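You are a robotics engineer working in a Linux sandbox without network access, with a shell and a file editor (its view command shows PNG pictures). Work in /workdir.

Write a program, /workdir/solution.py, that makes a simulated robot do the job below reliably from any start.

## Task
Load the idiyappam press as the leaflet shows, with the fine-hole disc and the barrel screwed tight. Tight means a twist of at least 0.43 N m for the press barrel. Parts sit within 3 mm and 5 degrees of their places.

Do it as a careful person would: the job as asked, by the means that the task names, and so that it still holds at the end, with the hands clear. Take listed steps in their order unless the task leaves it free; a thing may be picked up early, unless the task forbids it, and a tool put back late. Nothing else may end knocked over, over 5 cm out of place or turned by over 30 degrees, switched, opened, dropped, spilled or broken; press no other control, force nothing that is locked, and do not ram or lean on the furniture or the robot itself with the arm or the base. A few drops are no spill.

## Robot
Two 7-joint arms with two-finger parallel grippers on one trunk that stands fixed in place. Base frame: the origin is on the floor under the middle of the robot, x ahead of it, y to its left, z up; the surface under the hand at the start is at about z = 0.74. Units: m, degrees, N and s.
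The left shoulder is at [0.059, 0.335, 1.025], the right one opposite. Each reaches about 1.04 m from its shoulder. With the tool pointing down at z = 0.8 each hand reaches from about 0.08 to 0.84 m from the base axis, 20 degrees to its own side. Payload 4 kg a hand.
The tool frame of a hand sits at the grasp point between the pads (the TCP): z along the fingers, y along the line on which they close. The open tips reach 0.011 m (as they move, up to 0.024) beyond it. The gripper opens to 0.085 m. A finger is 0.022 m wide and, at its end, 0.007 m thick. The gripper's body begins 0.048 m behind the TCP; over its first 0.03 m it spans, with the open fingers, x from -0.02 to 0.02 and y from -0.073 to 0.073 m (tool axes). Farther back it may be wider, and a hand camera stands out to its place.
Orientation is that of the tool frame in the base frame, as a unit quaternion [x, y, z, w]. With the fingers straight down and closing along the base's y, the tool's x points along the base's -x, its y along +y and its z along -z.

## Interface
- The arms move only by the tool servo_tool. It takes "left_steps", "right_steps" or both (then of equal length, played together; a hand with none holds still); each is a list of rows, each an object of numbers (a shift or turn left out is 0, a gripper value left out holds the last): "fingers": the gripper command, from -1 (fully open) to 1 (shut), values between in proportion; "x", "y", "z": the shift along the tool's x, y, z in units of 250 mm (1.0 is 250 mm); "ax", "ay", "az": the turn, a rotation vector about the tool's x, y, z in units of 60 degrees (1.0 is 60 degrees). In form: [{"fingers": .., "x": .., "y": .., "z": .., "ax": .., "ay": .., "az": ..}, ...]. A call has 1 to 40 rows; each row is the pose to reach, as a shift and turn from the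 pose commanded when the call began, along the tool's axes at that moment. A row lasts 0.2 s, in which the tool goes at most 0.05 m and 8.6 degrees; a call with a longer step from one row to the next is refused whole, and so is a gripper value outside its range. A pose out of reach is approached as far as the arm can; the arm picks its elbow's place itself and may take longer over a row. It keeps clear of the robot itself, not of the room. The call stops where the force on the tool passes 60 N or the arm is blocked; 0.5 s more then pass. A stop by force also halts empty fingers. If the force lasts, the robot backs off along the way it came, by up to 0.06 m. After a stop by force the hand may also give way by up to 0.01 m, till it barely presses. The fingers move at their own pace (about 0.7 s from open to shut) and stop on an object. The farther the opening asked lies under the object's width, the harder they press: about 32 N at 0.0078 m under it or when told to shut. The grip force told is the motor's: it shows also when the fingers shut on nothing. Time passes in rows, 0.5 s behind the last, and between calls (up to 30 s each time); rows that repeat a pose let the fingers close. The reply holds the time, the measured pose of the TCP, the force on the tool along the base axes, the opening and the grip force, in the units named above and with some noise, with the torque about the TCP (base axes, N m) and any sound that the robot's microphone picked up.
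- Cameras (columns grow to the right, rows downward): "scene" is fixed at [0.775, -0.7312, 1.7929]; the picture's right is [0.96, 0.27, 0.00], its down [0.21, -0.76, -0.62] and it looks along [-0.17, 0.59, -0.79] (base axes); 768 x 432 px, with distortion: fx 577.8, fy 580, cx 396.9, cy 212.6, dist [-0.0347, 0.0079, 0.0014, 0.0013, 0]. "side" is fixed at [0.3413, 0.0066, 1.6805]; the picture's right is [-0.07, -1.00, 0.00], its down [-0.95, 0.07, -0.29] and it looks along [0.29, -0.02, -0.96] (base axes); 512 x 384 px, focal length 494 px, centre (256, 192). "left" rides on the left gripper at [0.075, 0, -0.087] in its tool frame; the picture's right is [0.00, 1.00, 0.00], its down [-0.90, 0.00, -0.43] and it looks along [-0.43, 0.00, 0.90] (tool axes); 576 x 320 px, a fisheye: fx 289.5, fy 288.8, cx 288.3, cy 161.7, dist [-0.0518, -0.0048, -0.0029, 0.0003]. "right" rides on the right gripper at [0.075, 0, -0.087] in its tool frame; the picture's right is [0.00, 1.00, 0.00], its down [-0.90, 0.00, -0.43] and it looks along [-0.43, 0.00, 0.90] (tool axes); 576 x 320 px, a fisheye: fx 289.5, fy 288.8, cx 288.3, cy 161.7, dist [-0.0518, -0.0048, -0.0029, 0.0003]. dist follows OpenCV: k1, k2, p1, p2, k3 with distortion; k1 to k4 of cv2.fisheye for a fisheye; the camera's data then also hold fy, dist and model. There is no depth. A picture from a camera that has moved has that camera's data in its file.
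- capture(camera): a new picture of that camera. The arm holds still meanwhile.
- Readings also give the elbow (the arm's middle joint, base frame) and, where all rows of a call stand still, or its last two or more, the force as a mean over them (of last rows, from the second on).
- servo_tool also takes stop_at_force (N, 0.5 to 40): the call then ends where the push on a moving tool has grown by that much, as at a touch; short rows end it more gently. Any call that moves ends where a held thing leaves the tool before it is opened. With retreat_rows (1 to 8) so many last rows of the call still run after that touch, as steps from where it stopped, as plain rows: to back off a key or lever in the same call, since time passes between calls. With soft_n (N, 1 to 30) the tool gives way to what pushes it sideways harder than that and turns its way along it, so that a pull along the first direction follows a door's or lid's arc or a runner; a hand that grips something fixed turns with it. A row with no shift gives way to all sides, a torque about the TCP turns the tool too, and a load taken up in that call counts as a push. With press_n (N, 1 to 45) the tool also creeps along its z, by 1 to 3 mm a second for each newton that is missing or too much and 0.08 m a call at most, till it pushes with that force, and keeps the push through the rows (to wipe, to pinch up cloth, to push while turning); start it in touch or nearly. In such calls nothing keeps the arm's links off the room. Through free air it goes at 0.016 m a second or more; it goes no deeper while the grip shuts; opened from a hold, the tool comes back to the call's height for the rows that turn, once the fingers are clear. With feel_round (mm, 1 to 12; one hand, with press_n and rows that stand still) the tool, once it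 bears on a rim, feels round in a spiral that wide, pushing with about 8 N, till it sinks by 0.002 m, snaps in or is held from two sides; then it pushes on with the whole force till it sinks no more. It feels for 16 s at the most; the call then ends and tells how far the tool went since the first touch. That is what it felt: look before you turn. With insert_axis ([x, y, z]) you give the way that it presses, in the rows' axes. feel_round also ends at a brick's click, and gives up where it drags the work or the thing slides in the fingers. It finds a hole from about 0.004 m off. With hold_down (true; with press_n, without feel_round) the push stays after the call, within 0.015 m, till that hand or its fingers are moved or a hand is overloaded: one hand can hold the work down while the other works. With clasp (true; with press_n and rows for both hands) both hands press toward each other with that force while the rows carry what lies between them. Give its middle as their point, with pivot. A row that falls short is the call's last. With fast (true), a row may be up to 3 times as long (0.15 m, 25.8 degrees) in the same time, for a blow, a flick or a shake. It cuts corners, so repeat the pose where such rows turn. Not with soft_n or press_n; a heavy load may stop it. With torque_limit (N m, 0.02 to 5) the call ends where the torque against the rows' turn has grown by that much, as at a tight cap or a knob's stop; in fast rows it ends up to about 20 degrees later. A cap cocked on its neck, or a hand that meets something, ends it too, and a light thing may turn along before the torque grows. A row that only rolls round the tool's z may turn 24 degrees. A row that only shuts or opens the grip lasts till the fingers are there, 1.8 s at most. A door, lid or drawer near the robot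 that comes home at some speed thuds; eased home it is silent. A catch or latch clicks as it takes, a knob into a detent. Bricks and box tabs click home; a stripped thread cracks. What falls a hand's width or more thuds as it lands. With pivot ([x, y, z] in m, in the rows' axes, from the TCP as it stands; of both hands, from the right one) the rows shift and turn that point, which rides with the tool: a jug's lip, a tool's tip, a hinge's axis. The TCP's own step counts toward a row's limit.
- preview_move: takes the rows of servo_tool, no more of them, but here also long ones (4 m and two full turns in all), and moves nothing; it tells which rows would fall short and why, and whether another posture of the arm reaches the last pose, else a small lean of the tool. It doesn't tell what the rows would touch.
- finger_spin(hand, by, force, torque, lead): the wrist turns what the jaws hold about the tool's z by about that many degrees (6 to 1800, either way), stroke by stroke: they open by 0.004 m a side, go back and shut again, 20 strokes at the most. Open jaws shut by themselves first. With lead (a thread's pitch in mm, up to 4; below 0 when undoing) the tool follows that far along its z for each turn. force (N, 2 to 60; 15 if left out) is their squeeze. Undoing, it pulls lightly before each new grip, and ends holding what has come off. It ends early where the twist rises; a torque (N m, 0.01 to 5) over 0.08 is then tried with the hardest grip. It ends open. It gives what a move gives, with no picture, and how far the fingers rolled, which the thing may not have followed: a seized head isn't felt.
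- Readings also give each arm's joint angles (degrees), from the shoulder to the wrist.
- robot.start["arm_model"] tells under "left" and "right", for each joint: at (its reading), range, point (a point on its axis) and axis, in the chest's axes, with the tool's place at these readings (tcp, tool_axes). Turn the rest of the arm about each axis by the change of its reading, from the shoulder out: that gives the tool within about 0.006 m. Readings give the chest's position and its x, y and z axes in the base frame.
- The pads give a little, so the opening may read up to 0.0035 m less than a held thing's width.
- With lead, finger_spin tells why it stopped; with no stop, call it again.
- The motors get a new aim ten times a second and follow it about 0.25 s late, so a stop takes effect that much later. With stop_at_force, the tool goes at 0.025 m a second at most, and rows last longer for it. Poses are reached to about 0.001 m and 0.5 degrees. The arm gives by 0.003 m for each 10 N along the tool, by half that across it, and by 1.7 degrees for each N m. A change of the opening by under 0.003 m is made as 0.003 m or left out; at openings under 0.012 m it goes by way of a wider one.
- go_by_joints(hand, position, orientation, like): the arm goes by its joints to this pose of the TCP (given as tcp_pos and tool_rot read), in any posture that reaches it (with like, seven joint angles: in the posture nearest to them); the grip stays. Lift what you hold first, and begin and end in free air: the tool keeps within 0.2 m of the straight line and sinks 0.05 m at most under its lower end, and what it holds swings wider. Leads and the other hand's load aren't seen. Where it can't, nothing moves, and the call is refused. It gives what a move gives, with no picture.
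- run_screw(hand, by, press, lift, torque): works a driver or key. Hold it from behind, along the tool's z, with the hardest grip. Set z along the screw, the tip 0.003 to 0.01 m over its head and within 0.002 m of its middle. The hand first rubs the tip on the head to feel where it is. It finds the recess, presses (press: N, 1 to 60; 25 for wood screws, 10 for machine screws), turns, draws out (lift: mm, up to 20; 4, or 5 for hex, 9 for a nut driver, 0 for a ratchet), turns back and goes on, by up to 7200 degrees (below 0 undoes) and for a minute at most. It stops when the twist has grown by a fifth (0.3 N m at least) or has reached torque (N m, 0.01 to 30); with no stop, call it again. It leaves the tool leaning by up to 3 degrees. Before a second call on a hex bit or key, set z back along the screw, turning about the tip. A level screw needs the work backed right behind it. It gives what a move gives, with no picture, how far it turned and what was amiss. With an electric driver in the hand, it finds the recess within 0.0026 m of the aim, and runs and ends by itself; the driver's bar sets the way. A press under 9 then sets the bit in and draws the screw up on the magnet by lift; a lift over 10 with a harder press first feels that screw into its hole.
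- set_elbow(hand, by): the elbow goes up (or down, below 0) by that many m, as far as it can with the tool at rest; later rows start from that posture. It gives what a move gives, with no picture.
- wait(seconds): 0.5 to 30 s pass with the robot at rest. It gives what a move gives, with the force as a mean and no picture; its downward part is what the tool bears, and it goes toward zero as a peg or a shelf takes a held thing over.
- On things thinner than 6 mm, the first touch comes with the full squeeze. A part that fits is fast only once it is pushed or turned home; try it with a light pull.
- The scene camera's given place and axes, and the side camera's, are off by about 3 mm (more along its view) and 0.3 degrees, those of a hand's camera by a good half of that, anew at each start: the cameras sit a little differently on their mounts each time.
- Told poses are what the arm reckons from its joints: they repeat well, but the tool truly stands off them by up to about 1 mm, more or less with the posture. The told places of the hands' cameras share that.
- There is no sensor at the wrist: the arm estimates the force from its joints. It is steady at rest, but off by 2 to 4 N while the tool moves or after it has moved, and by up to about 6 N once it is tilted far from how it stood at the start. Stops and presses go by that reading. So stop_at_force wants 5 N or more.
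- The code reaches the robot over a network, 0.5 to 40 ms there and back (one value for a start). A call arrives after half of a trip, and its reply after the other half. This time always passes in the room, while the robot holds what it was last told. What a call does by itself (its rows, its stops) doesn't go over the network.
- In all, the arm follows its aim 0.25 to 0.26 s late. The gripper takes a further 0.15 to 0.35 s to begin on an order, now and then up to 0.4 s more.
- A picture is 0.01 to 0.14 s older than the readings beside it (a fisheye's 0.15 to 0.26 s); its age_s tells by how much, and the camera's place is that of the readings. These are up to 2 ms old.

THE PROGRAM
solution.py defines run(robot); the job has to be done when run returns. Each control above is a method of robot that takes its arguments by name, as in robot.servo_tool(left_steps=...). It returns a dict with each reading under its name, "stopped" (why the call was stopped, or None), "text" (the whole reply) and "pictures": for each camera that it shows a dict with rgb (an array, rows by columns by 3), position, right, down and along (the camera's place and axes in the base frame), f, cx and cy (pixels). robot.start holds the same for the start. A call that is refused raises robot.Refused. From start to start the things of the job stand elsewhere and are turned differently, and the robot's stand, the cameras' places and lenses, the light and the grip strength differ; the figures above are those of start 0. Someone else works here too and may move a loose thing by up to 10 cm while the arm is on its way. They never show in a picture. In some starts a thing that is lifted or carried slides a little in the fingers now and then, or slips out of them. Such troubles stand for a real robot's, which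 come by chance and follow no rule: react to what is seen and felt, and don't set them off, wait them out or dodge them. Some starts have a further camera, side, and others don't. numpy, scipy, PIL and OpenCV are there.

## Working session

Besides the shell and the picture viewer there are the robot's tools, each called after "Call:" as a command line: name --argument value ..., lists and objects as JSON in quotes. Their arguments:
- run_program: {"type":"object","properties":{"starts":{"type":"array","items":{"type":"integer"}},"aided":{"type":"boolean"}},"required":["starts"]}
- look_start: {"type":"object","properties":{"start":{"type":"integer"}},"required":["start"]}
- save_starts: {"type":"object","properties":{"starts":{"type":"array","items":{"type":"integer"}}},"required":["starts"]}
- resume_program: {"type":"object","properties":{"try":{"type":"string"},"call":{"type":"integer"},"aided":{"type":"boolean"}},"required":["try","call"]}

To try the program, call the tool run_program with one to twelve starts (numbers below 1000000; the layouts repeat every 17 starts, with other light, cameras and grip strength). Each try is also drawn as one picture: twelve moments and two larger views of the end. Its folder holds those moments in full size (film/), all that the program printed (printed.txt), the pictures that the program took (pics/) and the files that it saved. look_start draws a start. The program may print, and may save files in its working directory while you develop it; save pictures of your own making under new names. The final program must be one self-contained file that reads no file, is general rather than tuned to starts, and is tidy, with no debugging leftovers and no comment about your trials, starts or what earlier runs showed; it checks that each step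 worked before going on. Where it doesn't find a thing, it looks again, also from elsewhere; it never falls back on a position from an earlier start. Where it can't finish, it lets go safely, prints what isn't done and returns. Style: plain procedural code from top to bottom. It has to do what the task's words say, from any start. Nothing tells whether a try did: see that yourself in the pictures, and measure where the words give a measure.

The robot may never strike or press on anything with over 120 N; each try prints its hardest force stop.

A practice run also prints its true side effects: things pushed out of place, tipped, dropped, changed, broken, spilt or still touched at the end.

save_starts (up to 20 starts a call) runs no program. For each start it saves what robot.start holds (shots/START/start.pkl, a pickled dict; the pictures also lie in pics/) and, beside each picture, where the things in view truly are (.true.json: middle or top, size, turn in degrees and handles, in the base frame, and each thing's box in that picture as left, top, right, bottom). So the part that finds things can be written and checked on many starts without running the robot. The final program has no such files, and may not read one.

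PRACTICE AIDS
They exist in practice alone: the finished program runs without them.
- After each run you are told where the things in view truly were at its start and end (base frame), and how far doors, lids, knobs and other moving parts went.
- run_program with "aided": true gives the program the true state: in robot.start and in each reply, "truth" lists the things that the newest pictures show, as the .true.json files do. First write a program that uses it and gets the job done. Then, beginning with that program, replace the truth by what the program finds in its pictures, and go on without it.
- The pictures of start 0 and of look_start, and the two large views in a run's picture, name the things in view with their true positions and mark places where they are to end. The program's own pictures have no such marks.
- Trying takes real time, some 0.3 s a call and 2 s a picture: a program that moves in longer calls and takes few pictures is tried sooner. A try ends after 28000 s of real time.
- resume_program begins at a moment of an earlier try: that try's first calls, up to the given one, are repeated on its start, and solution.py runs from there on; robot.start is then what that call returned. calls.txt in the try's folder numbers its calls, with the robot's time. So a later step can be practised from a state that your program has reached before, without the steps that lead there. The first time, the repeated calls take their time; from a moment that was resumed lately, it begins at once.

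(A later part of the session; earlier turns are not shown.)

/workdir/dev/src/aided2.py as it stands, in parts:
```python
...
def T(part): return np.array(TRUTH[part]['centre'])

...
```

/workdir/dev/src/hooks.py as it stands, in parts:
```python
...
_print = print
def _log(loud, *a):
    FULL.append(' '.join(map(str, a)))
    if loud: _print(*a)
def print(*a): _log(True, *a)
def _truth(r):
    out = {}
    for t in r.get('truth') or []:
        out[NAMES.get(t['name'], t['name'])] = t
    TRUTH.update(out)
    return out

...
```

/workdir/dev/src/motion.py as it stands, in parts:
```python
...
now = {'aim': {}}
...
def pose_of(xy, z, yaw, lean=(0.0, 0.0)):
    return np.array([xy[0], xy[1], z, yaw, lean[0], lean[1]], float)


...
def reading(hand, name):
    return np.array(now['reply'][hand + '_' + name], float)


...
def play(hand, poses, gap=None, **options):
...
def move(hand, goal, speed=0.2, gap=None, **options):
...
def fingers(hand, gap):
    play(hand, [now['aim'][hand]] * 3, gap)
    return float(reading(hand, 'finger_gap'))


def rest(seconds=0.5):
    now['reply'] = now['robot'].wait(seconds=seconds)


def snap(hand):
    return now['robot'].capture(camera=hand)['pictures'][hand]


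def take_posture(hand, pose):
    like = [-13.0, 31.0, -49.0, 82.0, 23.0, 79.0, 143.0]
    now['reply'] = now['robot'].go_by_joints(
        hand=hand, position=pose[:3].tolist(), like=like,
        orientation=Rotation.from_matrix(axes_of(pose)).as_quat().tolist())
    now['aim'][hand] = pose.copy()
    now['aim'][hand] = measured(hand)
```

Call:
run_program --starts '[5,6,7,8,9,10,11,12,13,15,16,21]' --aided true

```text
start 5: the program ran to its end; ended at 173 s after 171 calls; force stops 0; side effects: none; picture: runs/018_start5/film.png
truly, at the start (base frame, m): press ring middle [0.645, 0.0, 0.751], turned -82.0 degrees; fine-hole disc middle [0.596, 0.191, 0.757], turned -76.0 degrees; dough roll middle [0.612, -0.196, 0.77], turned -88.0 degrees; press plunger middle [0.714, -0.232, 0.795], turned -88.0 degrees; press barrel middle [0.698, 0.216, 0.791], turned -76.0 degrees; green tray middle [0.669, -0.234, 0.745], turned -88.0 degrees; star disc middle [0.579, 0.259, 0.757], turned -76.0 degrees; slot disc middle [0.613, 0.123, 0.757], turned -76.0 degrees; blue tray middle [0.649, 0.204, 0.748], turned -76.0 degrees
truly, at the end (base frame, m): press ring middle [0.374, 0.007, 0.769], turned -93.0 degrees; fine-hole disc middle [0.377, 0.007, 0.769], turned -97.0 degrees; dough roll middle [0.338, 0.009, 0.765], turned -84.0 degrees; press plunger middle [0.434, 0.083, 0.761], turned 24.0 degrees; press barrel middle [0.327, 0.011, 0.767], turned 86.0 degrees; star disc middle [0.579, 0.259, 0.757], turned -76.0 degrees; slot disc middle [0.613, 0.123, 0.757], turned -76.0 degrees; green tray middle [0.592, -0.152, 0.745], turned -85.0 degrees; blue tray middle [0.649, 0.204, 0.748], turned -76.0 degrees
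    15.6 R aim [0.645 0.    0.785] [-30.   0.   0.] err [ 0.4 -0.6  0.4] [ 0.1  0.1 -0.1] gap 0.0476 1.2 F [0.2, 0.1, 1.0] Mz -0.28 j7 107.7  STOP stopped in row 3 (right hand): the held thing left the tool; the commanded pose is now the measured one 
!!! SLID ring [ 0.4  0.2 22. ] tilt 0 gap 0.0476 1.2 t 15.6
!!! LOST ring {'name': 'press ring', 'centre': [0.645, 0.0, 0.751], 'size': [0.059, 0.059, 0.022], 'yaw': -84.0, 'tilt': 0, 'foot_top_z': [0.74, 0.762]} at hand [  0.6454  -0.0005   0.7849 -29.9071   0.0812  -0.1403]
!!! SLID barrel [-0.1  0.2  3.3] tilt 0 gap 0.0488 33.4 t 73.9
DOUGH [(0.0412, 0.0), (0.0384, 0.2), (0.0357, 0.8), (0.0324, 2.6)]
   112.6 R aim [ 0.54 -0.09  0.82] [-30.   0.   0.] err [ 24.1 -36.2   0.9] [-0.1  0.2  0.2] gap 0.0315 0.0 F [-0.3, -2.0, -0.8] Mz -0.09 j7 107.3  STOP stopped in row 5 (right hand): the held thing left the tool; the commanded pose is now the measured one 
!!! SLID dough [-49.1 -23.3  19.1] tilt 0 gap 0.0315 0.0 t 112.6
!!! LOST dough {'name': 'dough roll', 'centre': [0.595, -0.171, 0.77], 'size': [0.038, 0.038, 0.052], 'yaw': -93.0, 'tilt': 0, 'foot_top_z': [0.744, 0.796]} at hand [  0.5642  -0.1262   0.821  -30.0178   0.1997   0.3023]
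DOUGH [(0.0416, 0.1), (0.0389, 0.1), (0.0361, 0.7), (0.032, 2.5)]
!!! SLID plunger [ 0.1  0.4 20.5] tilt 1 gap 0.0421 34.1 t 152.3
!!! SLID plunger [-1.9 -0.1  0.4] tilt 4 gap 0.0421 34.5 t 162.3
!!! SLID plunger [-16.6   0.1  -5.8] tilt 32 gap 0.0421 34.0 t 165.3

start 6: the program ran to its end; ended at 143 s after 133 calls; force stops 0; side effects: none; picture: runs/018_start6/film.png
truly, at the start (base frame, m): press ring middle [0.711, -0.038, 0.751], turned -109.0 degrees; fine-hole disc middle [0.65, 0.216, 0.757], turned -105.0 degrees; dough roll middle [0.667, -0.18, 0.77], turned -93.0 degrees; press plunger middle [0.765, -0.226, 0.795], turned -93.0 degrees; press barrel middle [0.751, 0.189, 0.791], turned -105.0 degrees; slot disc middle [0.631, 0.148, 0.757], turned -105.0 degrees; star disc middle [0.668, 0.284, 0.757], turned -105.0 degrees; blue tray middle [0.703, 0.202, 0.748], turned -105.0 degrees; green tray middle [0.72, -0.224, 0.745], turned -93.0 degrees
truly, at the end (base frame, m): press ring middle [0.449, 0.002, 0.751], turned -110.0 degrees; fine-hole disc middle [0.449, 0.002, 0.745], turned -106.0 degrees; dough roll middle [0.45, 0.002, 0.772], turned -93.0 degrees; press plunger middle [0.449, 0.001, 0.849], turned -63.0 degrees; press barrel middle [0.449, 0.002, 0.799], turned 117.0 degrees; slot disc middle [0.631, 0.148, 0.757], turned -105.0 degrees; star disc middle [0.668, 0.284, 0.757], turned -105.0 degrees; blue tray middle [0.703, 0.202, 0.748], turned -105.0 degrees; green tray middle [0.72, -0.224, 0.745], turned -93.0 degrees
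!!! MOVED ring [ 0.711 -0.038] [0.712 0.019 0.751] 9.1
!!! SLID ring [-0.4  0.5  0.7] tilt 4 gap 0.0584 39.7 t 19.9
DOUGH [(0.0413, 0.1), (0.0383, 0.1), (0.0356, 0.4), (0.0323, 2.9)]

start 7: the program ran to its end; ended at 131 s after 126 calls; force stops 0; side effects: none; picture: runs/018_start7/film.png
truly, at the start (base frame, m): press ring middle [0.577, -0.037, 0.751], turned -115.0 degrees; fine-hole disc middle [0.556, 0.187, 0.757], turned -87.0 degrees; dough roll middle [0.564, -0.188, 0.77], turned -100.0 degrees; press plunger middle [0.656, -0.244, 0.795], turned -100.0 degrees; press barrel middle [0.66, 0.192, 0.791], turned -87.0 degrees; slot disc middle [0.559, 0.117, 0.757], turned -87.0 degrees; star disc middle [0.552, 0.257, 0.757], turned -87.0 degrees; blue tray middle [0.611, 0.19, 0.748], turned -87.0 degrees; green tray middle [0.612, -0.237, 0.745], turned -100.0 degrees
truly, at the end (base frame, m): press ring middle [0.451, 0.0, 0.751], turned -119.0 degrees; fine-hole disc middle [0.45, 0.001, 0.745], turned -95.0 degrees; dough roll middle [0.451, 0.0, 0.772], turned -98.0 degrees; press plunger middle [0.451, 0.0, 0.849], turned -63.0 degrees; press barrel middle [0.451, 0.0, 0.799], turned 117.0 degrees; slot disc middle [0.559, 0.117, 0.757], turned -87.0 degrees; star disc middle [0.552, 0.257, 0.757], turned -87.0 degrees; blue tray middle [0.61, 0.19, 0.748], turned -87.0 degrees; green tray middle [0.612, -0.237, 0.745], turned -100.0 degrees; leaflet middle [0.87, -0.032, 0.873], turned -91.0 degrees
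DOUGH [(0.042, 0.1), (0.038, 0.1), (0.0355, 0.8), (0.0319, 3.4)]

start 8: the program ran to its end; ended at 135 s after 129 calls; force stops 0; side effects: none; picture: runs/018_start8/film.png
truly, at the start (base frame, m): press ring middle [0.66, -0.072, 0.751], turned -95.0 degrees; fine-hole disc middle [0.59, 0.14, 0.757], turned -97.0 degrees; dough roll middle [0.603, -0.249, 0.77], turned -91.0 degrees; press plunger middle [0.702, -0.29, 0.795], turned -91.0 degrees; press barrel middle [0.694, 0.128, 0.791], turned -97.0 degrees; slot disc middle [0.581, 0.071, 0.757], turned -97.0 degrees; star disc middle [0.598, 0.21, 0.757], turned -97.0 degrees; green tray middle [0.657, -0.29, 0.745], turned -91.0 degrees; blue tray middle [0.644, 0.134, 0.748], turned -97.0 degrees
truly, at the end (base frame, m): press ring middle [0.451, -0.002, 0.751], turned -96.0 degrees; fine-hole disc middle [0.451, -0.002, 0.745], turned -97.0 degrees; dough roll middle [0.45, -0.004, 0.772], turned -93.0 degrees; press plunger middle [0.451, -0.001, 0.849], turned -58.0 degrees; press barrel middle [0.451, -0.002, 0.799], turned 119.0 degrees; slot disc middle [0.582, 0.071, 0.757], turned -97.0 degrees; star disc middle [0.598, 0.21, 0.757], turned -97.0 degrees; blue tray middle [0.644, 0.134, 0.748], turned -97.0 degrees; green tray middle [0.657, -0.29, 0.745], turned -91.0 degrees
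DOUGH [(0.0413, 0.1), (0.0385, 0.6), (0.0355, 0.9), (0.0325, 2.2)]
!!! SLID dough [ 0.3 -0.2  2.5] tilt 0 gap 0.0325 2.3 t 103.4
!!! SLID plunger [-0.2 -0.6  2. ] tilt 0 gap 0.042 32.5 t 127.6

start 9: the program ran to its end; ended at 177 s after 171 calls; force stops 0; side effects: none; picture: runs/018_start9/film.png
truly, at the start (base frame, m): press ring middle [0.652, 0.045, 0.751], turned -77.0 degrees; fine-hole disc middle [0.608, 0.253, 0.757], turned -86.0 degrees; dough roll middle [0.612, -0.15, 0.77], turned -102.0 degrees; press plunger middle [0.702, -0.209, 0.795], turned -102.0 degrees; press barrel middle [0.712, 0.261, 0.791], turned -86.0 degrees; slot disc middle [0.613, 0.183, 0.757], turned -86.0 degrees; green tray middle [0.658, -0.2, 0.745], turned -102.0 degrees; star disc middle [0.602, 0.323, 0.757], turned -86.0 degrees; blue tray middle [0.662, 0.257, 0.748], turned -86.0 degrees
truly, at the end (base frame, m): press ring middle [0.451, 0.001, 0.751], turned -75.0 degrees; fine-hole disc middle [0.458, 0.054, 0.741], turned -87.0 degrees; dough roll middle [0.451, 0.0, 0.766], turned -101.0 degrees; press plunger middle [0.451, 0.001, 0.843], turned -54.0 degrees; press barrel middle [0.451, 0.001, 0.799], turned 119.0 degrees; star disc middle [0.602, 0.323, 0.757], turned -86.0 degrees; slot disc middle [0.613, 0.183, 0.757], turned -86.0 degrees; blue tray middle [0.662, 0.257, 0.748], turned -86.0 degrees; green tray middle [0.658, -0.2, 0.745], turned -102.0 degrees
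    18.2 L aim [0.45  0.    0.785] [30.  0.  0.] err [75.9 17.9  0.1] [0.1 0.4 0.1] gap 0.0481 0.1 F [1.4, -0.4, 1.6] Mz -0.12 j7 94.0  STOP stopped in row 7 (left hand): the held thing left the tool; the commanded pose is now the measured one 
!!! SLID ring [-48.8 -18.3  21.5] tilt 0 gap 0.0481 0.1 t 18.2
!!! LOST ring {'name': 'press ring', 'centre': [0.577, 0.027, 0.751], 'size': [0.059, 0.059, 0.022], 'yaw': -75.0, 'tilt': 0, 'foot_top_z': [0.74, 0.762]} at hand [ 0.5261  0.0179  0.785  30.1285  0.4424  0.1191]
    52.7 L aim [0.45  0.03  0.797] [94.  0.  0.] err [-0.4  0.1  0.2] [-0.1  0.1  0.2] gap 0.0435 0.1 F [-0.5, -0.5, 1.2] Mz 0.11 j7 35.8  STOP stopped in row 15 (left hand): the held thing left the tool; the commanded pose is now the measured one 
!!! SLID disc [-23.5 -10.6  37.6] tilt 1 gap 0.0435 0.1 t 52.7
!!! LOST disc {'name': 'fine-hole disc', 'centre': [0.459, 0.055, 0.741], 'size': [0.049, 0.049, 0.002], 'yaw': -88.0, 'tilt': 0, 'foot_top_z': [0.74, 0.742]} at hand [ 0.4495  0.0299  0.7971 93.8102 -0.0054  0.162 ]
    66.2 L aim [0.459 0.055 0.797] [92.  0.  0.] err [-0.4  0.4  0.2] [-0.1  0.  -0. ] gap 0.0435 0.0 F [0.2, -0.7, -0.2] Mz 0.03 j7 40.0  STOP stopped in row 3 (left hand): the held thing left the tool; the commanded pose is now the measured one 
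!!! SLID disc [ 1.8 -4.  35.6] tilt 0 gap 0.0435 0.0 t 66.2
!!! LOST disc {'name': 'fine-hole disc', 'centre': [0.463, 0.054, 0.741], 'size': [0.049, 0.049, 0.002], 'yaw': -87.0, 'tilt': 0, 'foot_top_z': [0.74, 0.742]} at hand [ 0.4587  0.0554  0.7973 91.9448  0.     -0.    ]
    79.6 L aim [0.463 0.054 0.797] [93.  0.  0.] err [-0.4 -0.3 -0.1] [-0.  0. -0.] gap 0.0435 0.0 F [-1.6, -0.4, 1.5] Mz -0.05 j7 39.1  STOP stopped in row 3 (left hand): the held thing left the tool; the commanded pose is now the measured one 
!!! SLID disc [ 0.2  4.4 35.5] tilt 0 gap 0.0435 0.0 t 79.6
!!! LOST disc {'name': 'fine-hole disc', 'centre': [0.458, 0.054, 0.741], 'size': [0.049, 0.049, 0.002], 'yaw': -87.0, 'tilt': 0, 'foot_top_z': [0.74, 0.742]} at hand [ 0.4627  0.0536  0.7973 92.9168  0.     -0.    ]
DOUGH [(0.0412, 0.0), (0.038, 0.1), (0.0357, 0.8), (0.0328, 2.4)]
!!! SLID plunger [ 0.4 -0.1  2.6] tilt 0 gap 0.0415 26.0 t 164.6

start 10: the program ran to its end; ended at 138 s after 125 calls; force stops 0; side effects: none; picture: runs/018_start10/film.png
truly, at the start (base frame, m): press ring middle [0.696, -0.036, 0.751], turned -84.0 degrees; fine-hole disc middle [0.658, 0.185, 0.757], turned -83.0 degrees; dough roll middle [0.668, -0.196, 0.77], turned -91.0 degrees; press plunger middle [0.767, -0.237, 0.795], turned -91.0 degrees; press barrel middle [0.762, 0.198, 0.791], turned -83.0 degrees; star disc middle [0.649, 0.254, 0.757], turned -83.0 degrees; slot disc middle [0.666, 0.115, 0.757], turned -83.0 degrees; blue tray middle [0.712, 0.192, 0.748], turned -83.0 degrees; green tray middle [0.722, -0.236, 0.745], turned -91.0 degrees
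truly, at the end (base frame, m): press ring middle [0.449, 0.001, 0.751], turned -85.0 degrees; fine-hole disc middle [0.45, 0.001, 0.745], turned -83.0 degrees; dough roll middle [0.448, 0.001, 0.772], turned -102.0 degrees; press plunger middle [0.448, 0.001, 0.849], turned -63.0 degrees; press barrel middle [0.449, 0.001, 0.799], turned 117.0 degrees; slot disc middle [0.666, 0.115, 0.757], turned -83.0 degrees; star disc middle [0.649, 0.254, 0.757], turned -83.0 degrees; blue tray middle [0.712, 0.192, 0.748], turned -83.0 degrees; green tray middle [0.722, -0.236, 0.745], turned -91.0 degrees
DOUGH [(0.0411, 0.1), (0.0384, 0.1), (0.0357, 1.1), (0.0315, 3.6)]

start 11: the program ran to its end; ended at 133 s after 124 calls; force stops 0; side effects: none; picture: runs/018_start11/film.png
truly, at the start (base frame, m): press ring middle [0.661, -0.079, 0.751], turned -104.0 degrees; fine-hole disc middle [0.6, 0.117, 0.757], turned -77.0 degrees; dough roll middle [0.607, -0.247, 0.77], turned -89.0 degrees; press plunger middle [0.708, -0.285, 0.795], turned -89.0 degrees; press barrel middle [0.702, 0.141, 0.791], turned -77.0 degrees; star disc middle [0.584, 0.185, 0.757], turned -77.0 degrees; slot disc middle [0.616, 0.049, 0.757], turned -77.0 degrees; blue tray middle [0.653, 0.129, 0.748], turned -77.0 degrees; green tray middle [0.663, -0.286, 0.745], turned -89.0 degrees; leaflet middle [0.924, -0.045, 0.873], turned -93.0 degrees
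truly, at the end (base frame, m): press ring middle [0.451, 0.001, 0.751], turned -105.0 degrees; fine-hole disc middle [0.451, 0.001, 0.745], turned -77.0 degrees; dough roll middle [0.451, 0.002, 0.772], turned -95.0 degrees; press plunger middle [0.451, 0.001, 0.849], turned -63.0 degrees; press barrel middle [0.451, 0.001, 0.799], turned 117.0 degrees; slot disc middle [0.616, 0.049, 0.757], turned -77.0 degrees; star disc middle [0.584, 0.185, 0.757], turned -77.0 degrees; blue tray middle [0.653, 0.129, 0.748], turned -77.0 degrees; green tray middle [0.663, -0.286, 0.745], turned -89.0 degrees
    93.1 R aim [ 0.607 -0.247  0.801] [-30.   0.   0.] err [-0.6 -0.6 -0.9] [-0.  -0.2  0.1] gap 0.0367 0.0 F [2.2, 0.7, -0.6] Mz 0.05 j7 119.9  STOP stopped in row 3 (right hand): the held thing left the tool; the commanded pose is now the measured one 
DOUGH [(0.042, 0.0), (0.0387, 0.0), (0.0367, 0.0), (0.0325, 1.6)]

start 12: the program ran to its end; ended at 131 s after 126 calls; force stops 0; side effects: none; picture: runs/018_start12/film.png
truly, at the start (base frame, m): press ring middle [0.665, -0.065, 0.751], turned -92.0 degrees; fine-hole disc middle [0.602, 0.174, 0.757], turned -103.0 degrees; dough roll middle [0.582, -0.245, 0.77], turned -74.0 degrees; press plunger middle [0.689, -0.255, 0.795], turned -74.0 degrees; press barrel middle [0.705, 0.151, 0.791], turned -103.0 degrees; slot disc middle [0.587, 0.106, 0.757], turned -103.0 degrees; star disc middle [0.618, 0.243, 0.757], turned -103.0 degrees; blue tray middle [0.656, 0.162, 0.748], turned -103.0 degrees; green tray middle [0.646, -0.268, 0.745], turned -74.0 degrees
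truly, at the end (base frame, m): press ring middle [0.451, 0.0, 0.751], turned -95.0 degrees; fine-hole disc middle [0.451, -0.001, 0.745], turned -108.0 degrees; dough roll middle [0.516, -0.09, 0.759], turned -177.0 degrees; press plunger middle [0.627, -0.073, 0.772], turned -12.0 degrees; press barrel middle [0.451, 0.0, 0.799], turned 119.0 degrees; green tray middle [0.607, -0.198, 0.745], turned -64.0 degrees; slot disc middle [0.587, 0.106, 0.757], turned -103.0 degrees; blue tray middle [0.656, 0.162, 0.748], turned -103.0 degrees; star disc middle [0.618, 0.243, 0.757], turned -103.0 degrees; leaflet middle [0.92, -0.093, 0.873], turned -91.0 degrees
    33.8 L aim [0.602 0.174 0.797] [77.  0.  0.] err [ 0.9 -0.2  0.7] [-0.2  0.   0. ] gap 0.0435 0.1 F [-0.6, 0.1, -2.1] Mz -0.18 j7 72.1  STOP stopped in row 3 (left hand): the held thing left the tool; the commanded pose is now the measured one 
!!! SLID disc [-0.2 -0.8 22.6] tilt 0 gap 0.0435 0.1 t 33.8
!!! LOST disc {'name': 'fine-hole disc', 'centre': [0.604, 0.174, 0.757], 'size': [0.049, 0.049, 0.002], 'yaw': -102.0, 'tilt': 0, 'foot_top_z': [0.756, 0.758]} at hand [ 0.6029  0.1738  0.7977 76.7649  0.      0.    ]
DOUGH [(0.042, 0.0), (0.0388, 0.1), (0.0355, 1.2), (0.0329, 2.3)]
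   106.8 R aim [ 0.54 -0.09  0.82] [-30.   0.   0.] err [  7.7 -25.8  -0.4] [-0.1  0.2 -0.2] gap 0.0315 0.0 F [0.4, -0.9, -1.2] Mz 0.13 j7 104.3  STOP stopped in row 8 (right hand): the held thing left the tool; the commanded pose is now the measured one 
!!! SLID dough [-10.4 -15.5  30.4] tilt 86 gap 0.0315 0.0 t 106.8
!!! LOST dough {'name': 'dough roll', 'centre': [0.548, -0.134, 0.759], 'size': [0.038, 0.038, 0.052], 'yaw': -143.0, 'tilt': 86, 'foot_top_z': [0.735, 0.782]} at hand [  0.5478  -0.116    0.8196 -30.1285   0.1106  -0.0298]
!!! SLID plunger [-27.1   0.7  14.8] tilt 29 gap 0.0416 19.9 t 125.1
!!! LOST plunger {'name': 'press plunger', 'centre': [0.568, -0.096, 0.8], 'size': [0.145, 0.042, 0.102], 'yaw': -46.0, 'tilt': 29, 'foot_top_z': [0.719, 0.881]} at hand [  0.5599  -0.0702   0.8479 -73.7398  -0.0229   0.1604]

start 13: the program ran to its end; ended at 164 s after 158 calls; force stops 0; side effects: none; picture: runs/018_start13/film.png
truly, at the start (base frame, m): press ring middle [0.633, -0.03, 0.751], turned -75.0 degrees; fine-hole disc middle [0.604, 0.21, 0.757], turned -94.0 degrees; dough roll middle [0.607, -0.187, 0.77], turned -99.0 degrees; press plunger middle [0.699, -0.242, 0.795], turned -99.0 degrees; press barrel middle [0.709, 0.202, 0.791], turned -94.0 degrees; green tray middle [0.655, -0.235, 0.745], turned -99.0 degrees; star disc middle [0.61, 0.28, 0.757], turned -94.0 degrees; slot disc middle [0.599, 0.14, 0.757], turned -94.0 degrees; blue tray middle [0.659, 0.206, 0.748], turned -94.0 degrees
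truly, at the end (base frame, m): press ring middle [0.449, 0.001, 0.751], turned -84.0 degrees; fine-hole disc middle [0.449, 0.0, 0.745], turned -95.0 degrees; dough roll middle [0.519, -0.087, 0.759], turned -127.0 degrees; press plunger middle [0.449, 0.001, 0.814], turned -62.0 degrees; press barrel middle [0.449, 0.001, 0.799], turned 118.0 degrees; slot disc middle [0.599, 0.14, 0.757], turned -94.0 degrees; star disc middle [0.61, 0.279, 0.757], turned -94.0 degrees; blue tray middle [0.659, 0.205, 0.748], turned -94.0 degrees; green tray middle [0.66, -0.225, 0.745], turned -101.0 degrees
!!! MOVED ring [ 0.633 -0.03 ] [ 0.662 -0.079  0.751] 9.8
!!! SLID barrel [ 0.5  0.5 30.2] tilt 0 gap 0.0491 24.2 t 59.7
!!! LOST barrel {'name': 'press barrel', 'centre': [0.71, 0.202, 0.792], 'size': [0.149, 0.05, 0.095], 'yaw': -91.0, 'tilt': 0, 'foot_top_z': [0.744, 0.839]} at hand [ 0.7096  0.2019  0.8548 55.7945  0.0536 -0.1013]
!!! SLID barrel [ 0.7 -0.4 30.7] tilt 0 gap 0.0491 23.3 t 76.4
!!! LOST barrel {'name': 'press barrel', 'centre': [0.709, 0.201, 0.792], 'size': [0.149, 0.05, 0.095], 'yaw': -87.0, 'tilt': 0, 'foot_top_z': [0.744, 0.839]} at hand [ 0.7093  0.2017  0.8539 58.9214  0.1127 -0.1995]
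   131.0 R aim [ 0.614 -0.175  0.801] [-30.   0.   0.] err [-0.5  0.7  0.4] [0.2 0.1 0.3] gap 0.0351 0.1 F [0.5, -1.4, 0.0] Mz 0.01 j7 114.5  STOP stopped in row 3 (right hand): the held thing left the tool; the commanded pose is now the measured one 
DOUGH [(0.0421, 0.0), (0.0386, 0.1), (0.0351, 0.1), (0.0324, 2.7)]
   135.2 R aim [ 0.54 -0.09  0.82] [-29.8   0.    0. ] err [ 0.  -0.8  0.6] [ 0.   0.3 -0.2] gap 0.0312 0.1 F [0.4, -2.6, 0.3] Mz 0.02 j7 102.1  STOP stopped in row 7 (right hand): the held thing left the tool; the commanded pose is now the measured one 
!!! SLID dough [19.4 -6.7 29.3] tilt 86 gap 0.0312 0.1 t 135.2
!!! LOST dough {'name': 'dough roll', 'centre': [0.521, -0.089, 0.759], 'size': [0.038, 0.038, 0.052], 'yaw': -121.0, 'tilt': 86, 'foot_top_z': [0.732, 0.786]} at hand [  0.54    -0.0908   0.8206 -29.7964   0.1108  -0.0295]

start 15: the program ran to its end; ended at 134 s after 124 calls; force stops 0; side effects: none; picture: runs/018_start15/film.png
truly, at the start (base frame, m): press ring middle [0.684, 0.081, 0.751], turned -100.0 degrees; fine-hole disc middle [0.645, 0.326, 0.757], turned -95.0 degrees; dough roll middle [0.642, -0.075, 0.77], turned -87.0 degrees; press plunger middle [0.744, -0.11, 0.795], turned -87.0 degrees; press barrel middle [0.749, 0.317, 0.791], turned -95.0 degrees; slot disc middle [0.639, 0.257, 0.757], turned -95.0 degrees; star disc middle [0.651, 0.396, 0.757], turned -95.0 degrees; blue tray middle [0.699, 0.322, 0.748], turned -95.0 degrees; green tray middle [0.699, -0.112, 0.745], turned -87.0 degrees
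truly, at the end (base frame, m): press ring middle [0.451, 0.001, 0.751], turned -100.0 degrees; fine-hole disc middle [0.45, 0.0, 0.745], turned -97.0 degrees; dough roll middle [0.451, 0.001, 0.772], turned -89.0 degrees; press plunger middle [0.45, 0.0, 0.849], turned -61.0 degrees; press barrel middle [0.451, 0.001, 0.799], turned 119.0 degrees; slot disc middle [0.639, 0.257, 0.757], turned -95.0 degrees; star disc middle [0.651, 0.396, 0.757], turned -95.0 degrees; green tray middle [0.699, -0.112, 0.745], turned -87.0 degrees; blue tray middle [0.7, 0.322, 0.748], turned -95.0 degrees
DOUGH [(0.041, 0.0), (0.0384, 0.0), (0.0357, 1.1), (0.0331, 2.0)]

start 16: the program ran to its end; ended at 134 s after 127 calls; force stops 0; side effects: none; picture: runs/018_start16/film.png
truly, at the start (base frame, m): press ring middle [0.568, 0.011, 0.751], turned -83.0 degrees; fine-hole disc middle [0.552, 0.23, 0.757], turned -87.0 degrees; dough roll middle [0.564, -0.14, 0.77], turned -93.0 degrees; press plunger middle [0.661, -0.186, 0.795], turned -93.0 degrees; press barrel middle [0.657, 0.236, 0.791], turned -87.0 degrees; slot disc middle [0.556, 0.16, 0.757], turned -87.0 degrees; star disc middle [0.549, 0.3, 0.757], turned -87.0 degrees; blue tray middle [0.607, 0.233, 0.748], turned -87.0 degrees; green tray middle [0.617, -0.183, 0.745], turned -93.0 degrees; leaflet middle [0.854, 0.028, 0.873], turned -92.0 degrees
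truly, at the end (base frame, m): press ring middle [0.451, -0.002, 0.751], turned -88.0 degrees; fine-hole disc middle [0.451, -0.003, 0.745], turned -92.0 degrees; dough roll middle [0.451, -0.003, 0.772], turned -91.0 degrees; press plunger middle [0.451, -0.002, 0.849], turned -63.0 degrees; press barrel middle [0.451, -0.002, 0.799], turned 117.0 degrees; star disc middle [0.549, 0.3, 0.757], turned -87.0 degrees; slot disc middle [0.556, 0.16, 0.757], turned -87.0 degrees; blue tray middle [0.607, 0.233, 0.748], turned -87.0 degrees; green tray middle [0.617, -0.183, 0.745], turned -93.0 degrees; leaflet middle [0.854, 0.028, 0.873], turned -92.0 degrees
DOUGH [(0.0413, 0.0), (0.0384, 0.1), (0.0355, 0.8), (0.0323, 2.4)]

start 21: the program ran to its end; ended at 158 s after 155 calls; force stops 0; side effects: press dough broken; picture: runs/018_start21/film.png
truly, at the start (base frame, m): press ring middle [0.645, 0.004, 0.751], turned -89.0 degrees; fine-hole disc middle [0.602, 0.178, 0.757], turned -80.0 degrees; dough roll middle [0.603, -0.19, 0.77], turned -88.0 degrees; press plunger middle [0.704, -0.226, 0.795], turned -88.0 degrees; press barrel middle [0.705, 0.195, 0.791], turned -80.0 degrees; slot disc middle [0.614, 0.109, 0.757], turned -80.0 degrees; star disc middle [0.59, 0.247, 0.757], turned -80.0 degrees; blue tray middle [0.656, 0.187, 0.748], turned -80.0 degrees; green tray middle [0.659, -0.228, 0.745], turned -88.0 degrees
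truly, at the end (base frame, m): press ring middle [0.451, 0.001, 0.751], turned -90.0 degrees; fine-hole disc middle [0.452, 0.002, 0.745], turned -81.0 degrees; dough roll middle [0.603, -0.19, 0.77], turned -89.0 degrees; press plunger middle [0.45, 0.001, 0.814], turned -58.0 degrees; press barrel middle [0.451, 0.001, 0.799], turned 118.0 degrees; slot disc middle [0.614, 0.109, 0.757], turned -80.0 degrees; star disc middle [0.59, 0.247, 0.757], turned -80.0 degrees; blue tray middle [0.656, 0.187, 0.748], turned -80.0 degrees; green tray middle [0.659, -0.228, 0.745], turned -88.0 degrees
    90.9 R aim [ 0.603 -0.19   0.801] [-30.   0.   0.] err [-0.1  0.8 -0.6] [ 0.1  0.3 -0.1] gap 0.0328 0.0 F [0.7, 0.9, 2.6] Mz 0.02 j7 113.7  STOP stopped in row 3 (right hand): the held thing left the tool; the commanded pose is now the measured one 
DOUGH [(0.0411, 0.1), (0.0384, 0.0), (0.0355, 0.7), (0.0328, 0.0)]
!!! SLID dough [ 0.2  0.2 19.8] tilt 0 gap 0.0328 0.2 t 91.8
!!! SLID dough [-104.4  -53.9   -0.5] tilt 0 gap 0.0328 0.0 t 93.8
!!! LOST dough {'name': 'dough roll', 'centre': [0.603, -0.189, 0.77], 'size': [0.038, 0.038, 0.052], 'yaw': -88.0, 'tilt': 0, 'foot_top_z': [0.744, 0.796]} at hand [  0.5398  -0.0909   0.8199 -29.9071  -0.2215   0.0591]
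DOUGH [(0.0417, 0.0), (0.0384, 0.0), (0.0355, 0.0), (0.0328, 0.5)]
!!! SLID dough [-0.  -1.5 19. ] tilt 0 gap 0.0325 0.0 t 109.8
!!! SLID dough [-104.7  -53.7   -0.2] tilt 0 gap 0.0325 0.0 t 111.7
!!! LOST dough {'name': 'dough roll', 'centre': [0.603, -0.19, 0.77], 'size': [0.038, 0.038, 0.052], 'yaw': -88.0, 'tilt': 0, 'foot_top_z': [0.744, 0.796]} at hand [  0.5394  -0.0902   0.8199 -29.9071  -0.3322   0.0887]
DOUGH [(0.0417, 0.0), (0.0384, 0.1), (0.0355, 0.0), (0.0328, 0.4)]
!!! SLID dough [ 0.5  1.1 18.9] tilt 0 gap 0.0325 0.1 t 128.0
!!! SLID dough [-104.7  -56.2   -0.3] tilt 0 gap 0.0325 0.1 t 129.9
!!! LOST dough {'name': 'dough roll', 'centre': [0.603, -0.19, 0.77], 'size': [0.038, 0.038, 0.052], 'yaw': -89.0, 'tilt': 0, 'foot_top_z': [0.744, 0.796]} at hand [  0.5398  -0.0899   0.8198 -29.9071  -0.2215   0.0591]
```

```bash
cd /workdir; for d in runs/017_* runs/018_*; do echo -n "$d: "; grep "GRIP ring" $d/full.txt | head -1 | cut -d' ' -f4 | tr '\n' ' '; grep "GRIP disc" $d/full.txt | head -1 | cut -d' ' -f4 | tr '\n' ' '; grep "GRIP plunger" $d/full.txt | head -1 | cut -d' ' -f4; done | tr '\n' ';' | sed 's/runs\///g'
cat > dev/src/exp.py <<'E'

def run(robot):
    now['robot'] = robot; now['reply'] = robot.start; _truth(robot.start)
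    hand = 'right'
    take_posture('right', pose_of((0.55, -0.17), 1.0, 0)); now['aim']['left'] = pose_of((0, 0), 0, 0)
    fingers(hand, 0); strength = float(reading(hand, 'grip_force')); fingers(hand, 0.07)
    snap(hand)
    for k in range(2):
        move(hand, pose_of(T('dough'), 0.835, -30))
    move(hand, pose_of(T('dough'), 0.795, -30))
    fingers(hand, 0.044)
    out = []
    done = False
    for g in np.arange(0.0340, 0.0295, -0.0005):
        res = []
        for rep in range(4):
            play(hand, [now['aim'][hand]], g + 0.0065)
            play(hand, [now['aim'][hand]], g + 0.0031)
            play(hand, [now['aim'][hand]], g)
            gap, f = float(reading(hand, 'finger_gap')), float(reading(hand, 'grip_force'))
            res.append('%.1f:%.1f' % (gap * 1000, f))
            if gap < 0.0335 and f < 0.7: done = True; break
        out.append('%.1f[%s]' % (g * 1000, ' '.join(res)))
        if done: break
    _print('strength', strength, ' '.join(out))
E
cat dev/src/motion.py dev/src/hooks.py dev/src/aided2.py dev/src/exp.py | sed 's/    if loud: _print(\*a)/    pass/' > solution.py; python3 -c "import solution"
```

```text
017_start1: 36.6 11.8 36.2;017_start10: 42.1 20.8 41.9;017_start14: 32.9 13.0 32.3;017_start2: 31.2 12.0 31.2;017_start3: 31.7 15.8 31.3;017_start4: 42.4 20.7 42.7;018_start10: 41.9 20.8 42.0;018_start11: 38.6 15.0 38.4;018_start12: 20.8 10.2 20.2;018_start13: 24.1 11.8 23.9;018_start15: 33.6 12.7 33.6;018_start16: 34.4 13.8 34.8;018_start21: 41.2 19.9 41.1;018_start5: 34.4 17.4 33.9;018_start6: 40.1 15.5 39.0;018_start7: 31.3 17.5 30.9;018_start8: 32.3 12.5 32.4;018_start9: 27.3 10.8 26.9;
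```

Call:
run_program --starts '[4,10,21,6,0,13]' --aided true

```text
start 4: the program ran to its end; ended at 64 s after 53 calls; force stops 0; side effects: press dough broken; press dough is still touched; picture: runs/019_start4/film.png
truly, at the start (base frame, m): press ring middle [0.645, 0.004, 0.751], turned -89.0 degrees; fine-hole disc middle [0.602, 0.178, 0.757], turned -80.0 degrees; dough roll middle [0.603, -0.19, 0.77], turned -88.0 degrees; press plunger middle [0.704, -0.226, 0.795], turned -88.0 degrees; press barrel middle [0.705, 0.196, 0.791], turned -80.0 degrees; star disc middle [0.59, 0.247, 0.757], turned -80.0 degrees; slot disc middle [0.614, 0.109, 0.757], turned -80.0 degrees; blue tray middle [0.656, 0.187, 0.748], turned -80.0 degrees; green tray middle [0.659, -0.228, 0.745], turned -88.0 degrees
truly, at the end (base frame, m): press ring middle [0.645, 0.004, 0.751], turned -89.0 degrees; fine-hole disc middle [0.602, 0.178, 0.757], turned -80.0 degrees; dough roll middle [0.604, -0.189, 0.77], turned -89.0 degrees; press plunger middle [0.704, -0.226, 0.795], turned -88.0 degrees; press barrel middle [0.705, 0.196, 0.791], turned -80.0 degrees; green tray middle [0.659, -0.228, 0.745], turned -88.0 degrees; star disc middle [0.59, 0.247, 0.757], turned -80.0 degrees; slot disc middle [0.614, 0.109, 0.757], turned -80.0 degrees; blue tray middle [0.656, 0.187, 0.748], turned -80.0 degrees; leaflet middle [0.904, -0.029, 0.873], turned -88.0 degrees
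strength 31.9 34.0[32.8:3.4 32.8:3.2 35.6:5.7 33.6:2.0] 33.5[32.4:3.0 33.6:0.1 33.6:0.1 33.6:0.0] 33.0[32.8:1.2 33.2:1.2 33.6:1.2 33.6:0.2] 32.5[32.8:1.3 33.2:0.8 32.4:0.6]

start 10: the program ran to its end; ended at 43 s after 35 calls; force stops 0; side effects: press dough broken; press dough is still touched; picture: runs/019_start10/film.png
truly, at the start (base frame, m): press ring middle [0.696, -0.036, 0.751], turned -84.0 degrees; fine-hole disc middle [0.658, 0.185, 0.757], turned -83.0 degrees; dough roll middle [0.668, -0.196, 0.77], turned -91.0 degrees; press plunger middle [0.767, -0.237, 0.795], turned -91.0 degrees; press barrel middle [0.762, 0.198, 0.791], turned -83.0 degrees; star disc middle [0.649, 0.254, 0.757], turned -83.0 degrees; slot disc middle [0.666, 0.115, 0.757], turned -83.0 degrees; blue tray middle [0.712, 0.192, 0.748], turned -83.0 degrees; green tray middle [0.722, -0.236, 0.745], turned -91.0 degrees
truly, at the end (base frame, m): press ring middle [0.696, -0.036, 0.751], turned -84.0 degrees; fine-hole disc middle [0.658, 0.185, 0.757], turned -83.0 degrees; dough roll middle [0.668, -0.195, 0.77], turned -93.0 degrees; press plunger middle [0.767, -0.237, 0.795], turned -91.0 degrees; press barrel middle [0.762, 0.198, 0.791], turned -83.0 degrees; green tray middle [0.722, -0.236, 0.745], turned -91.0 degrees; star disc middle [0.649, 0.254, 0.757], turned -83.0 degrees; slot disc middle [0.666, 0.115, 0.757], turned -83.0 degrees; blue tray middle [0.712, 0.192, 0.748], turned -83.0 degrees; leaflet middle [0.976, 0.002, 0.873], turned -92.0 degrees
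strength 35.1 34.0[33.9:1.6 33.6:2.4 33.6:2.6 33.9:1.8] 33.5[32.7:2.2 32.7:2.3 32.4:2.7 33.3:2.5] 33.0[33.3:0.0]

start 21: the program ran to its end; ended at 29 s after 23 calls; force stops 0; side effects: press dough broken; press dough is still touched; picture: runs/019_start21/film.png
truly, at the start (base frame, m): press ring middle [0.645, 0.004, 0.751], turned -89.0 degrees; fine-hole disc middle [0.602, 0.178, 0.757], turned -80.0 degrees; dough roll middle [0.603, -0.19, 0.77], turned -88.0 degrees; press plunger middle [0.704, -0.226, 0.795], turned -88.0 degrees; press barrel middle [0.705, 0.195, 0.791], turned -80.0 degrees; slot disc middle [0.614, 0.109, 0.757], turned -80.0 degrees; star disc middle [0.59, 0.247, 0.757], turned -80.0 degrees; blue tray middle [0.656, 0.187, 0.748], turned -80.0 degrees; green tray middle [0.659, -0.228, 0.745], turned -88.0 degrees
truly, at the end (base frame, m): press ring middle [0.645, 0.004, 0.751], turned -89.0 degrees; fine-hole disc middle [0.602, 0.178, 0.757], turned -80.0 degrees; dough roll middle [0.603, -0.189, 0.77], turned -89.0 degrees; press plunger middle [0.704, -0.226, 0.795], turned -88.0 degrees; press barrel middle [0.705, 0.195, 0.791], turned -80.0 degrees; green tray middle [0.659, -0.228, 0.745], turned -88.0 degrees; slot disc middle [0.614, 0.109, 0.757], turned -80.0 degrees; star disc middle [0.59, 0.247, 0.757], turned -80.0 degrees; blue tray middle [0.656, 0.187, 0.748], turned -80.0 degrees; leaflet middle [0.904, -0.029, 0.873], turned -88.0 degrees
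strength 33.7 34.0[32.8:3.4 34.3:2.6 33.2:3.0 33.2:3.4] 33.5[33.2:0.1]

start 6: the program ran to its end; ended at 147 s after 128 calls; force stops 0; side effects: press dough broken; press dough is still touched; picture: runs/019_start6/film.png
truly, at the start (base frame, m): press ring middle [0.711, -0.038, 0.751], turned -109.0 degrees; fine-hole disc middle [0.65, 0.216, 0.757], turned -105.0 degrees; dough roll middle [0.667, -0.18, 0.77], turned -93.0 degrees; press plunger middle [0.765, -0.226, 0.795], turned -93.0 degrees; press barrel middle [0.751, 0.189, 0.791], turned -105.0 degrees; slot disc middle [0.631, 0.148, 0.757], turned -105.0 degrees; star disc middle [0.668, 0.284, 0.757], turned -105.0 degrees; blue tray middle [0.703, 0.202, 0.748], turned -105.0 degrees; green tray middle [0.72, -0.224, 0.745], turned -93.0 degrees
truly, at the end (base frame, m): press ring middle [0.711, -0.038, 0.751], turned -109.0 degrees; fine-hole disc middle [0.65, 0.216, 0.757], turned -105.0 degrees; dough roll middle [0.669, -0.183, 0.77], turned -93.0 degrees; press plunger middle [0.765, -0.226, 0.795], turned -93.0 degrees; press barrel middle [0.751, 0.189, 0.791], turned -105.0 degrees; green tray middle [0.72, -0.224, 0.745], turned -93.0 degrees; slot disc middle [0.631, 0.148, 0.757], turned -105.0 degrees; star disc middle [0.668, 0.284, 0.757], turned -105.0 degrees; blue tray middle [0.703, 0.202, 0.748], turned -105.0 degrees; leaflet middle [0.981, 0.002, 0.873], turned -89.0 degrees
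strength 30.8 34.0[33.7:1.4 34.3:1.8 34.0:1.7 33.7:2.7] 33.5[33.7:2.6 33.3:3.0 33.7:2.4 33.7:2.4] 33.0[32.3:2.6 32.7:2.8 32.3:2.4 32.3:2.5] 32.5[32.3:2.6 32.3:3.0 32.3:2.9 32.3:2.5] 32.0[32.7:3.2 32.3:3.1 32.3:3.0 32.3:3.2] 31.5[31.7:3.6 32.0:3.9 32.0:3.0 32.3:3.6] 31.0[31.7:3.7 31.7:1.6 30.7:1.5 30.7:1.9] 30.5[30.4:2.5 30.4:2.6 30.4:2.2 30.4:2.9] 30.0[30.4:2.1 30.4:2.8 30.4:2.7 30.4:2.6] 29.5[30.4:2.3 29.7:2.5 29.0:2.2 29.0:2.9]

start 0: the program ran to its end; ended at 138 s after 117 calls; force stops 0; side effects: press dough broken; press dough is still touched; picture: runs/019_start0/film.png
truly, at the start (base frame, m): press ring middle [0.661, 0.002, 0.751], turned -84.0 degrees; fine-hole disc middle [0.603, 0.219, 0.757], turned -95.0 degrees; dough roll middle [0.621, -0.192, 0.77], turned -91.0 degrees; press plunger middle [0.72, -0.233, 0.795], turned -91.0 degrees; press barrel middle [0.707, 0.21, 0.791], turned -95.0 degrees; star disc middle [0.609, 0.289, 0.757], turned -95.0 degrees; slot disc middle [0.597, 0.149, 0.757], turned -95.0 degrees; blue tray middle [0.657, 0.214, 0.748], turned -95.0 degrees; green tray middle [0.675, -0.232, 0.745], turned -91.0 degrees
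truly, at the end (base frame, m): press ring middle [0.661, 0.002, 0.751], turned -84.0 degrees; fine-hole disc middle [0.603, 0.219, 0.757], turned -95.0 degrees; dough roll middle [0.604, -0.266, 0.77], turned -75.0 degrees; press plunger middle [0.72, -0.233, 0.795], turned -91.0 degrees; press barrel middle [0.707, 0.21, 0.791], turned -95.0 degrees; green tray middle [0.675, -0.232, 0.745], turned -91.0 degrees; star disc middle [0.609, 0.289, 0.757], turned -95.0 degrees; slot disc middle [0.597, 0.149, 0.757], turned -95.0 degrees; blue tray middle [0.657, 0.214, 0.748], turned -95.0 degrees; leaflet middle [0.918, -0.028, 0.873], turned -91.0 degrees
strength 25.8 34.0[34.0:2.2 34.0:2.4 34.0:2.4 34.0:2.5] 33.5[34.0:2.2 34.0:2.1 34.0:2.5 34.0:2.8] 33.0[33.2:2.8 33.2:2.7 33.2:3.1 33.6:2.3] 32.5[32.8:3.1 32.8:2.9 33.2:2.6 37.6:1.9] 32.0[32.8:1.6 32.4:2.1 32.4:2.4 32.4:2.1] 31.5[31.6:2.7 31.6:3.3 32.0:3.2 32.0:2.6] 31.0[31.2:3.7 31.6:3.0 31.6:2.5 26.8:15.0] 30.5[30.4:0.7 30.8:1.1 28.4:4.4 26.0:14.4] 30.0[30.8:0.7 24.8:11.9 30.8:1.9 30.0:0.6]

start 13: the program ran to its end; ended at 101 s after 83 calls; force stops 0; side effects: press dough broken; press dough is still touched; picture: runs/019_start13/film.png
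truly, at the start (base frame, m): press ring middle [0.633, -0.03, 0.751], turned -75.0 degrees; fine-hole disc middle [0.604, 0.21, 0.757], turned -94.0 degrees; dough roll middle [0.607, -0.187, 0.77], turned -99.0 degrees; press plunger middle [0.699, -0.242, 0.795], turned -99.0 degrees; press barrel middle [0.709, 0.202, 0.791], turned -94.0 degrees; green tray middle [0.655, -0.235, 0.745], turned -99.0 degrees; star disc middle [0.61, 0.28, 0.757], turned -94.0 degrees; slot disc middle [0.599, 0.14, 0.757], turned -94.0 degrees; blue tray middle [0.659, 0.206, 0.748], turned -94.0 degrees
truly, at the end (base frame, m): press ring middle [0.633, -0.03, 0.751], turned -75.0 degrees; fine-hole disc middle [0.604, 0.21, 0.757], turned -94.0 degrees; dough roll middle [0.607, -0.188, 0.77], turned -94.0 degrees; press plunger middle [0.699, -0.242, 0.795], turned -99.0 degrees; press barrel middle [0.709, 0.202, 0.791], turned -94.0 degrees; green tray middle [0.655, -0.235, 0.745], turned -99.0 degrees; star disc middle [0.61, 0.28, 0.757], turned -94.0 degrees; slot disc middle [0.599, 0.14, 0.757], turned -94.0 degrees; leaflet middle [0.904, -0.008, 0.873], turned -92.0 degrees; blue tray middle [0.659, 0.206, 0.748], turned -94.0 degrees
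strength 19.6 34.0[33.9:2.5 35.1:2.1 33.9:1.6 33.9:1.4] 33.5[29.3:12.5 33.5:2.0 33.9:1.5 33.5:1.1] 33.0[33.5:1.9 28.9:12.1 33.5:1.8 33.1:1.5] 32.5[32.8:1.1 32.4:1.5 32.4:2.1 32.8:1.7] 32.0[32.0:13.7 32.0:2.1 41.7:0.0 32.4:1.7] 31.5[32.0:2.4 32.4:1.6 32.0:0.9 31.6:2.0] 31.0[31.2:0.1]
```

```bash
cd /workdir; cat > dev/src/exp.py <<'E'

def run(robot):
    now['robot'] = robot; now['reply'] = robot.start; _truth(robot.start)
    hand = 'right'
    def c(g): return 1 - 2 * g / 0.085
    sign = 1
    for mode in ('one', 'quick', 'moving', 'three'):
        out = []
        for rep in range(8):
            for g in (0.044, 0.0405, 0.037, 0.0335):
                t0 = now['reply']['clock']
                rows = [{'fingers': c(g)}] * (3 if mode == 'three' else 1)
                if mode == 'moving': sign = -sign; rows = [{'fingers': c(g), 'z': sign * 0.008}]
                r = robot.servo_tool(right_steps=rows); now['reply'] = r
                s = '%.1f/%+.1f' % (r['clock'] - t0, 1000 * (r['right_finger_gap'] - g))
                if r['right_grip_force'] > 0.5: s += 'f%.0f' % r['right_grip_force']
                if mode != 'quick':
                    rest(0.5); d = 1000 * (reading(hand, 'finger_gap') - g)
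                    if abs(d) > 0.8: s += '>%+.1f' % d
                    rest(0.5); d = 1000 * (reading(hand, 'finger_gap') - g)
                    if abs(d) > 0.8: s += '>>%+.1f' % d
                out.append(s)
            out.append('|')
        _print(mode, ' '.join(out))
E
cat dev/src/motion.py dev/src/hooks.py dev/src/exp.py > solution.py; python3 -c "import solution"
```

```text
(no output)
```

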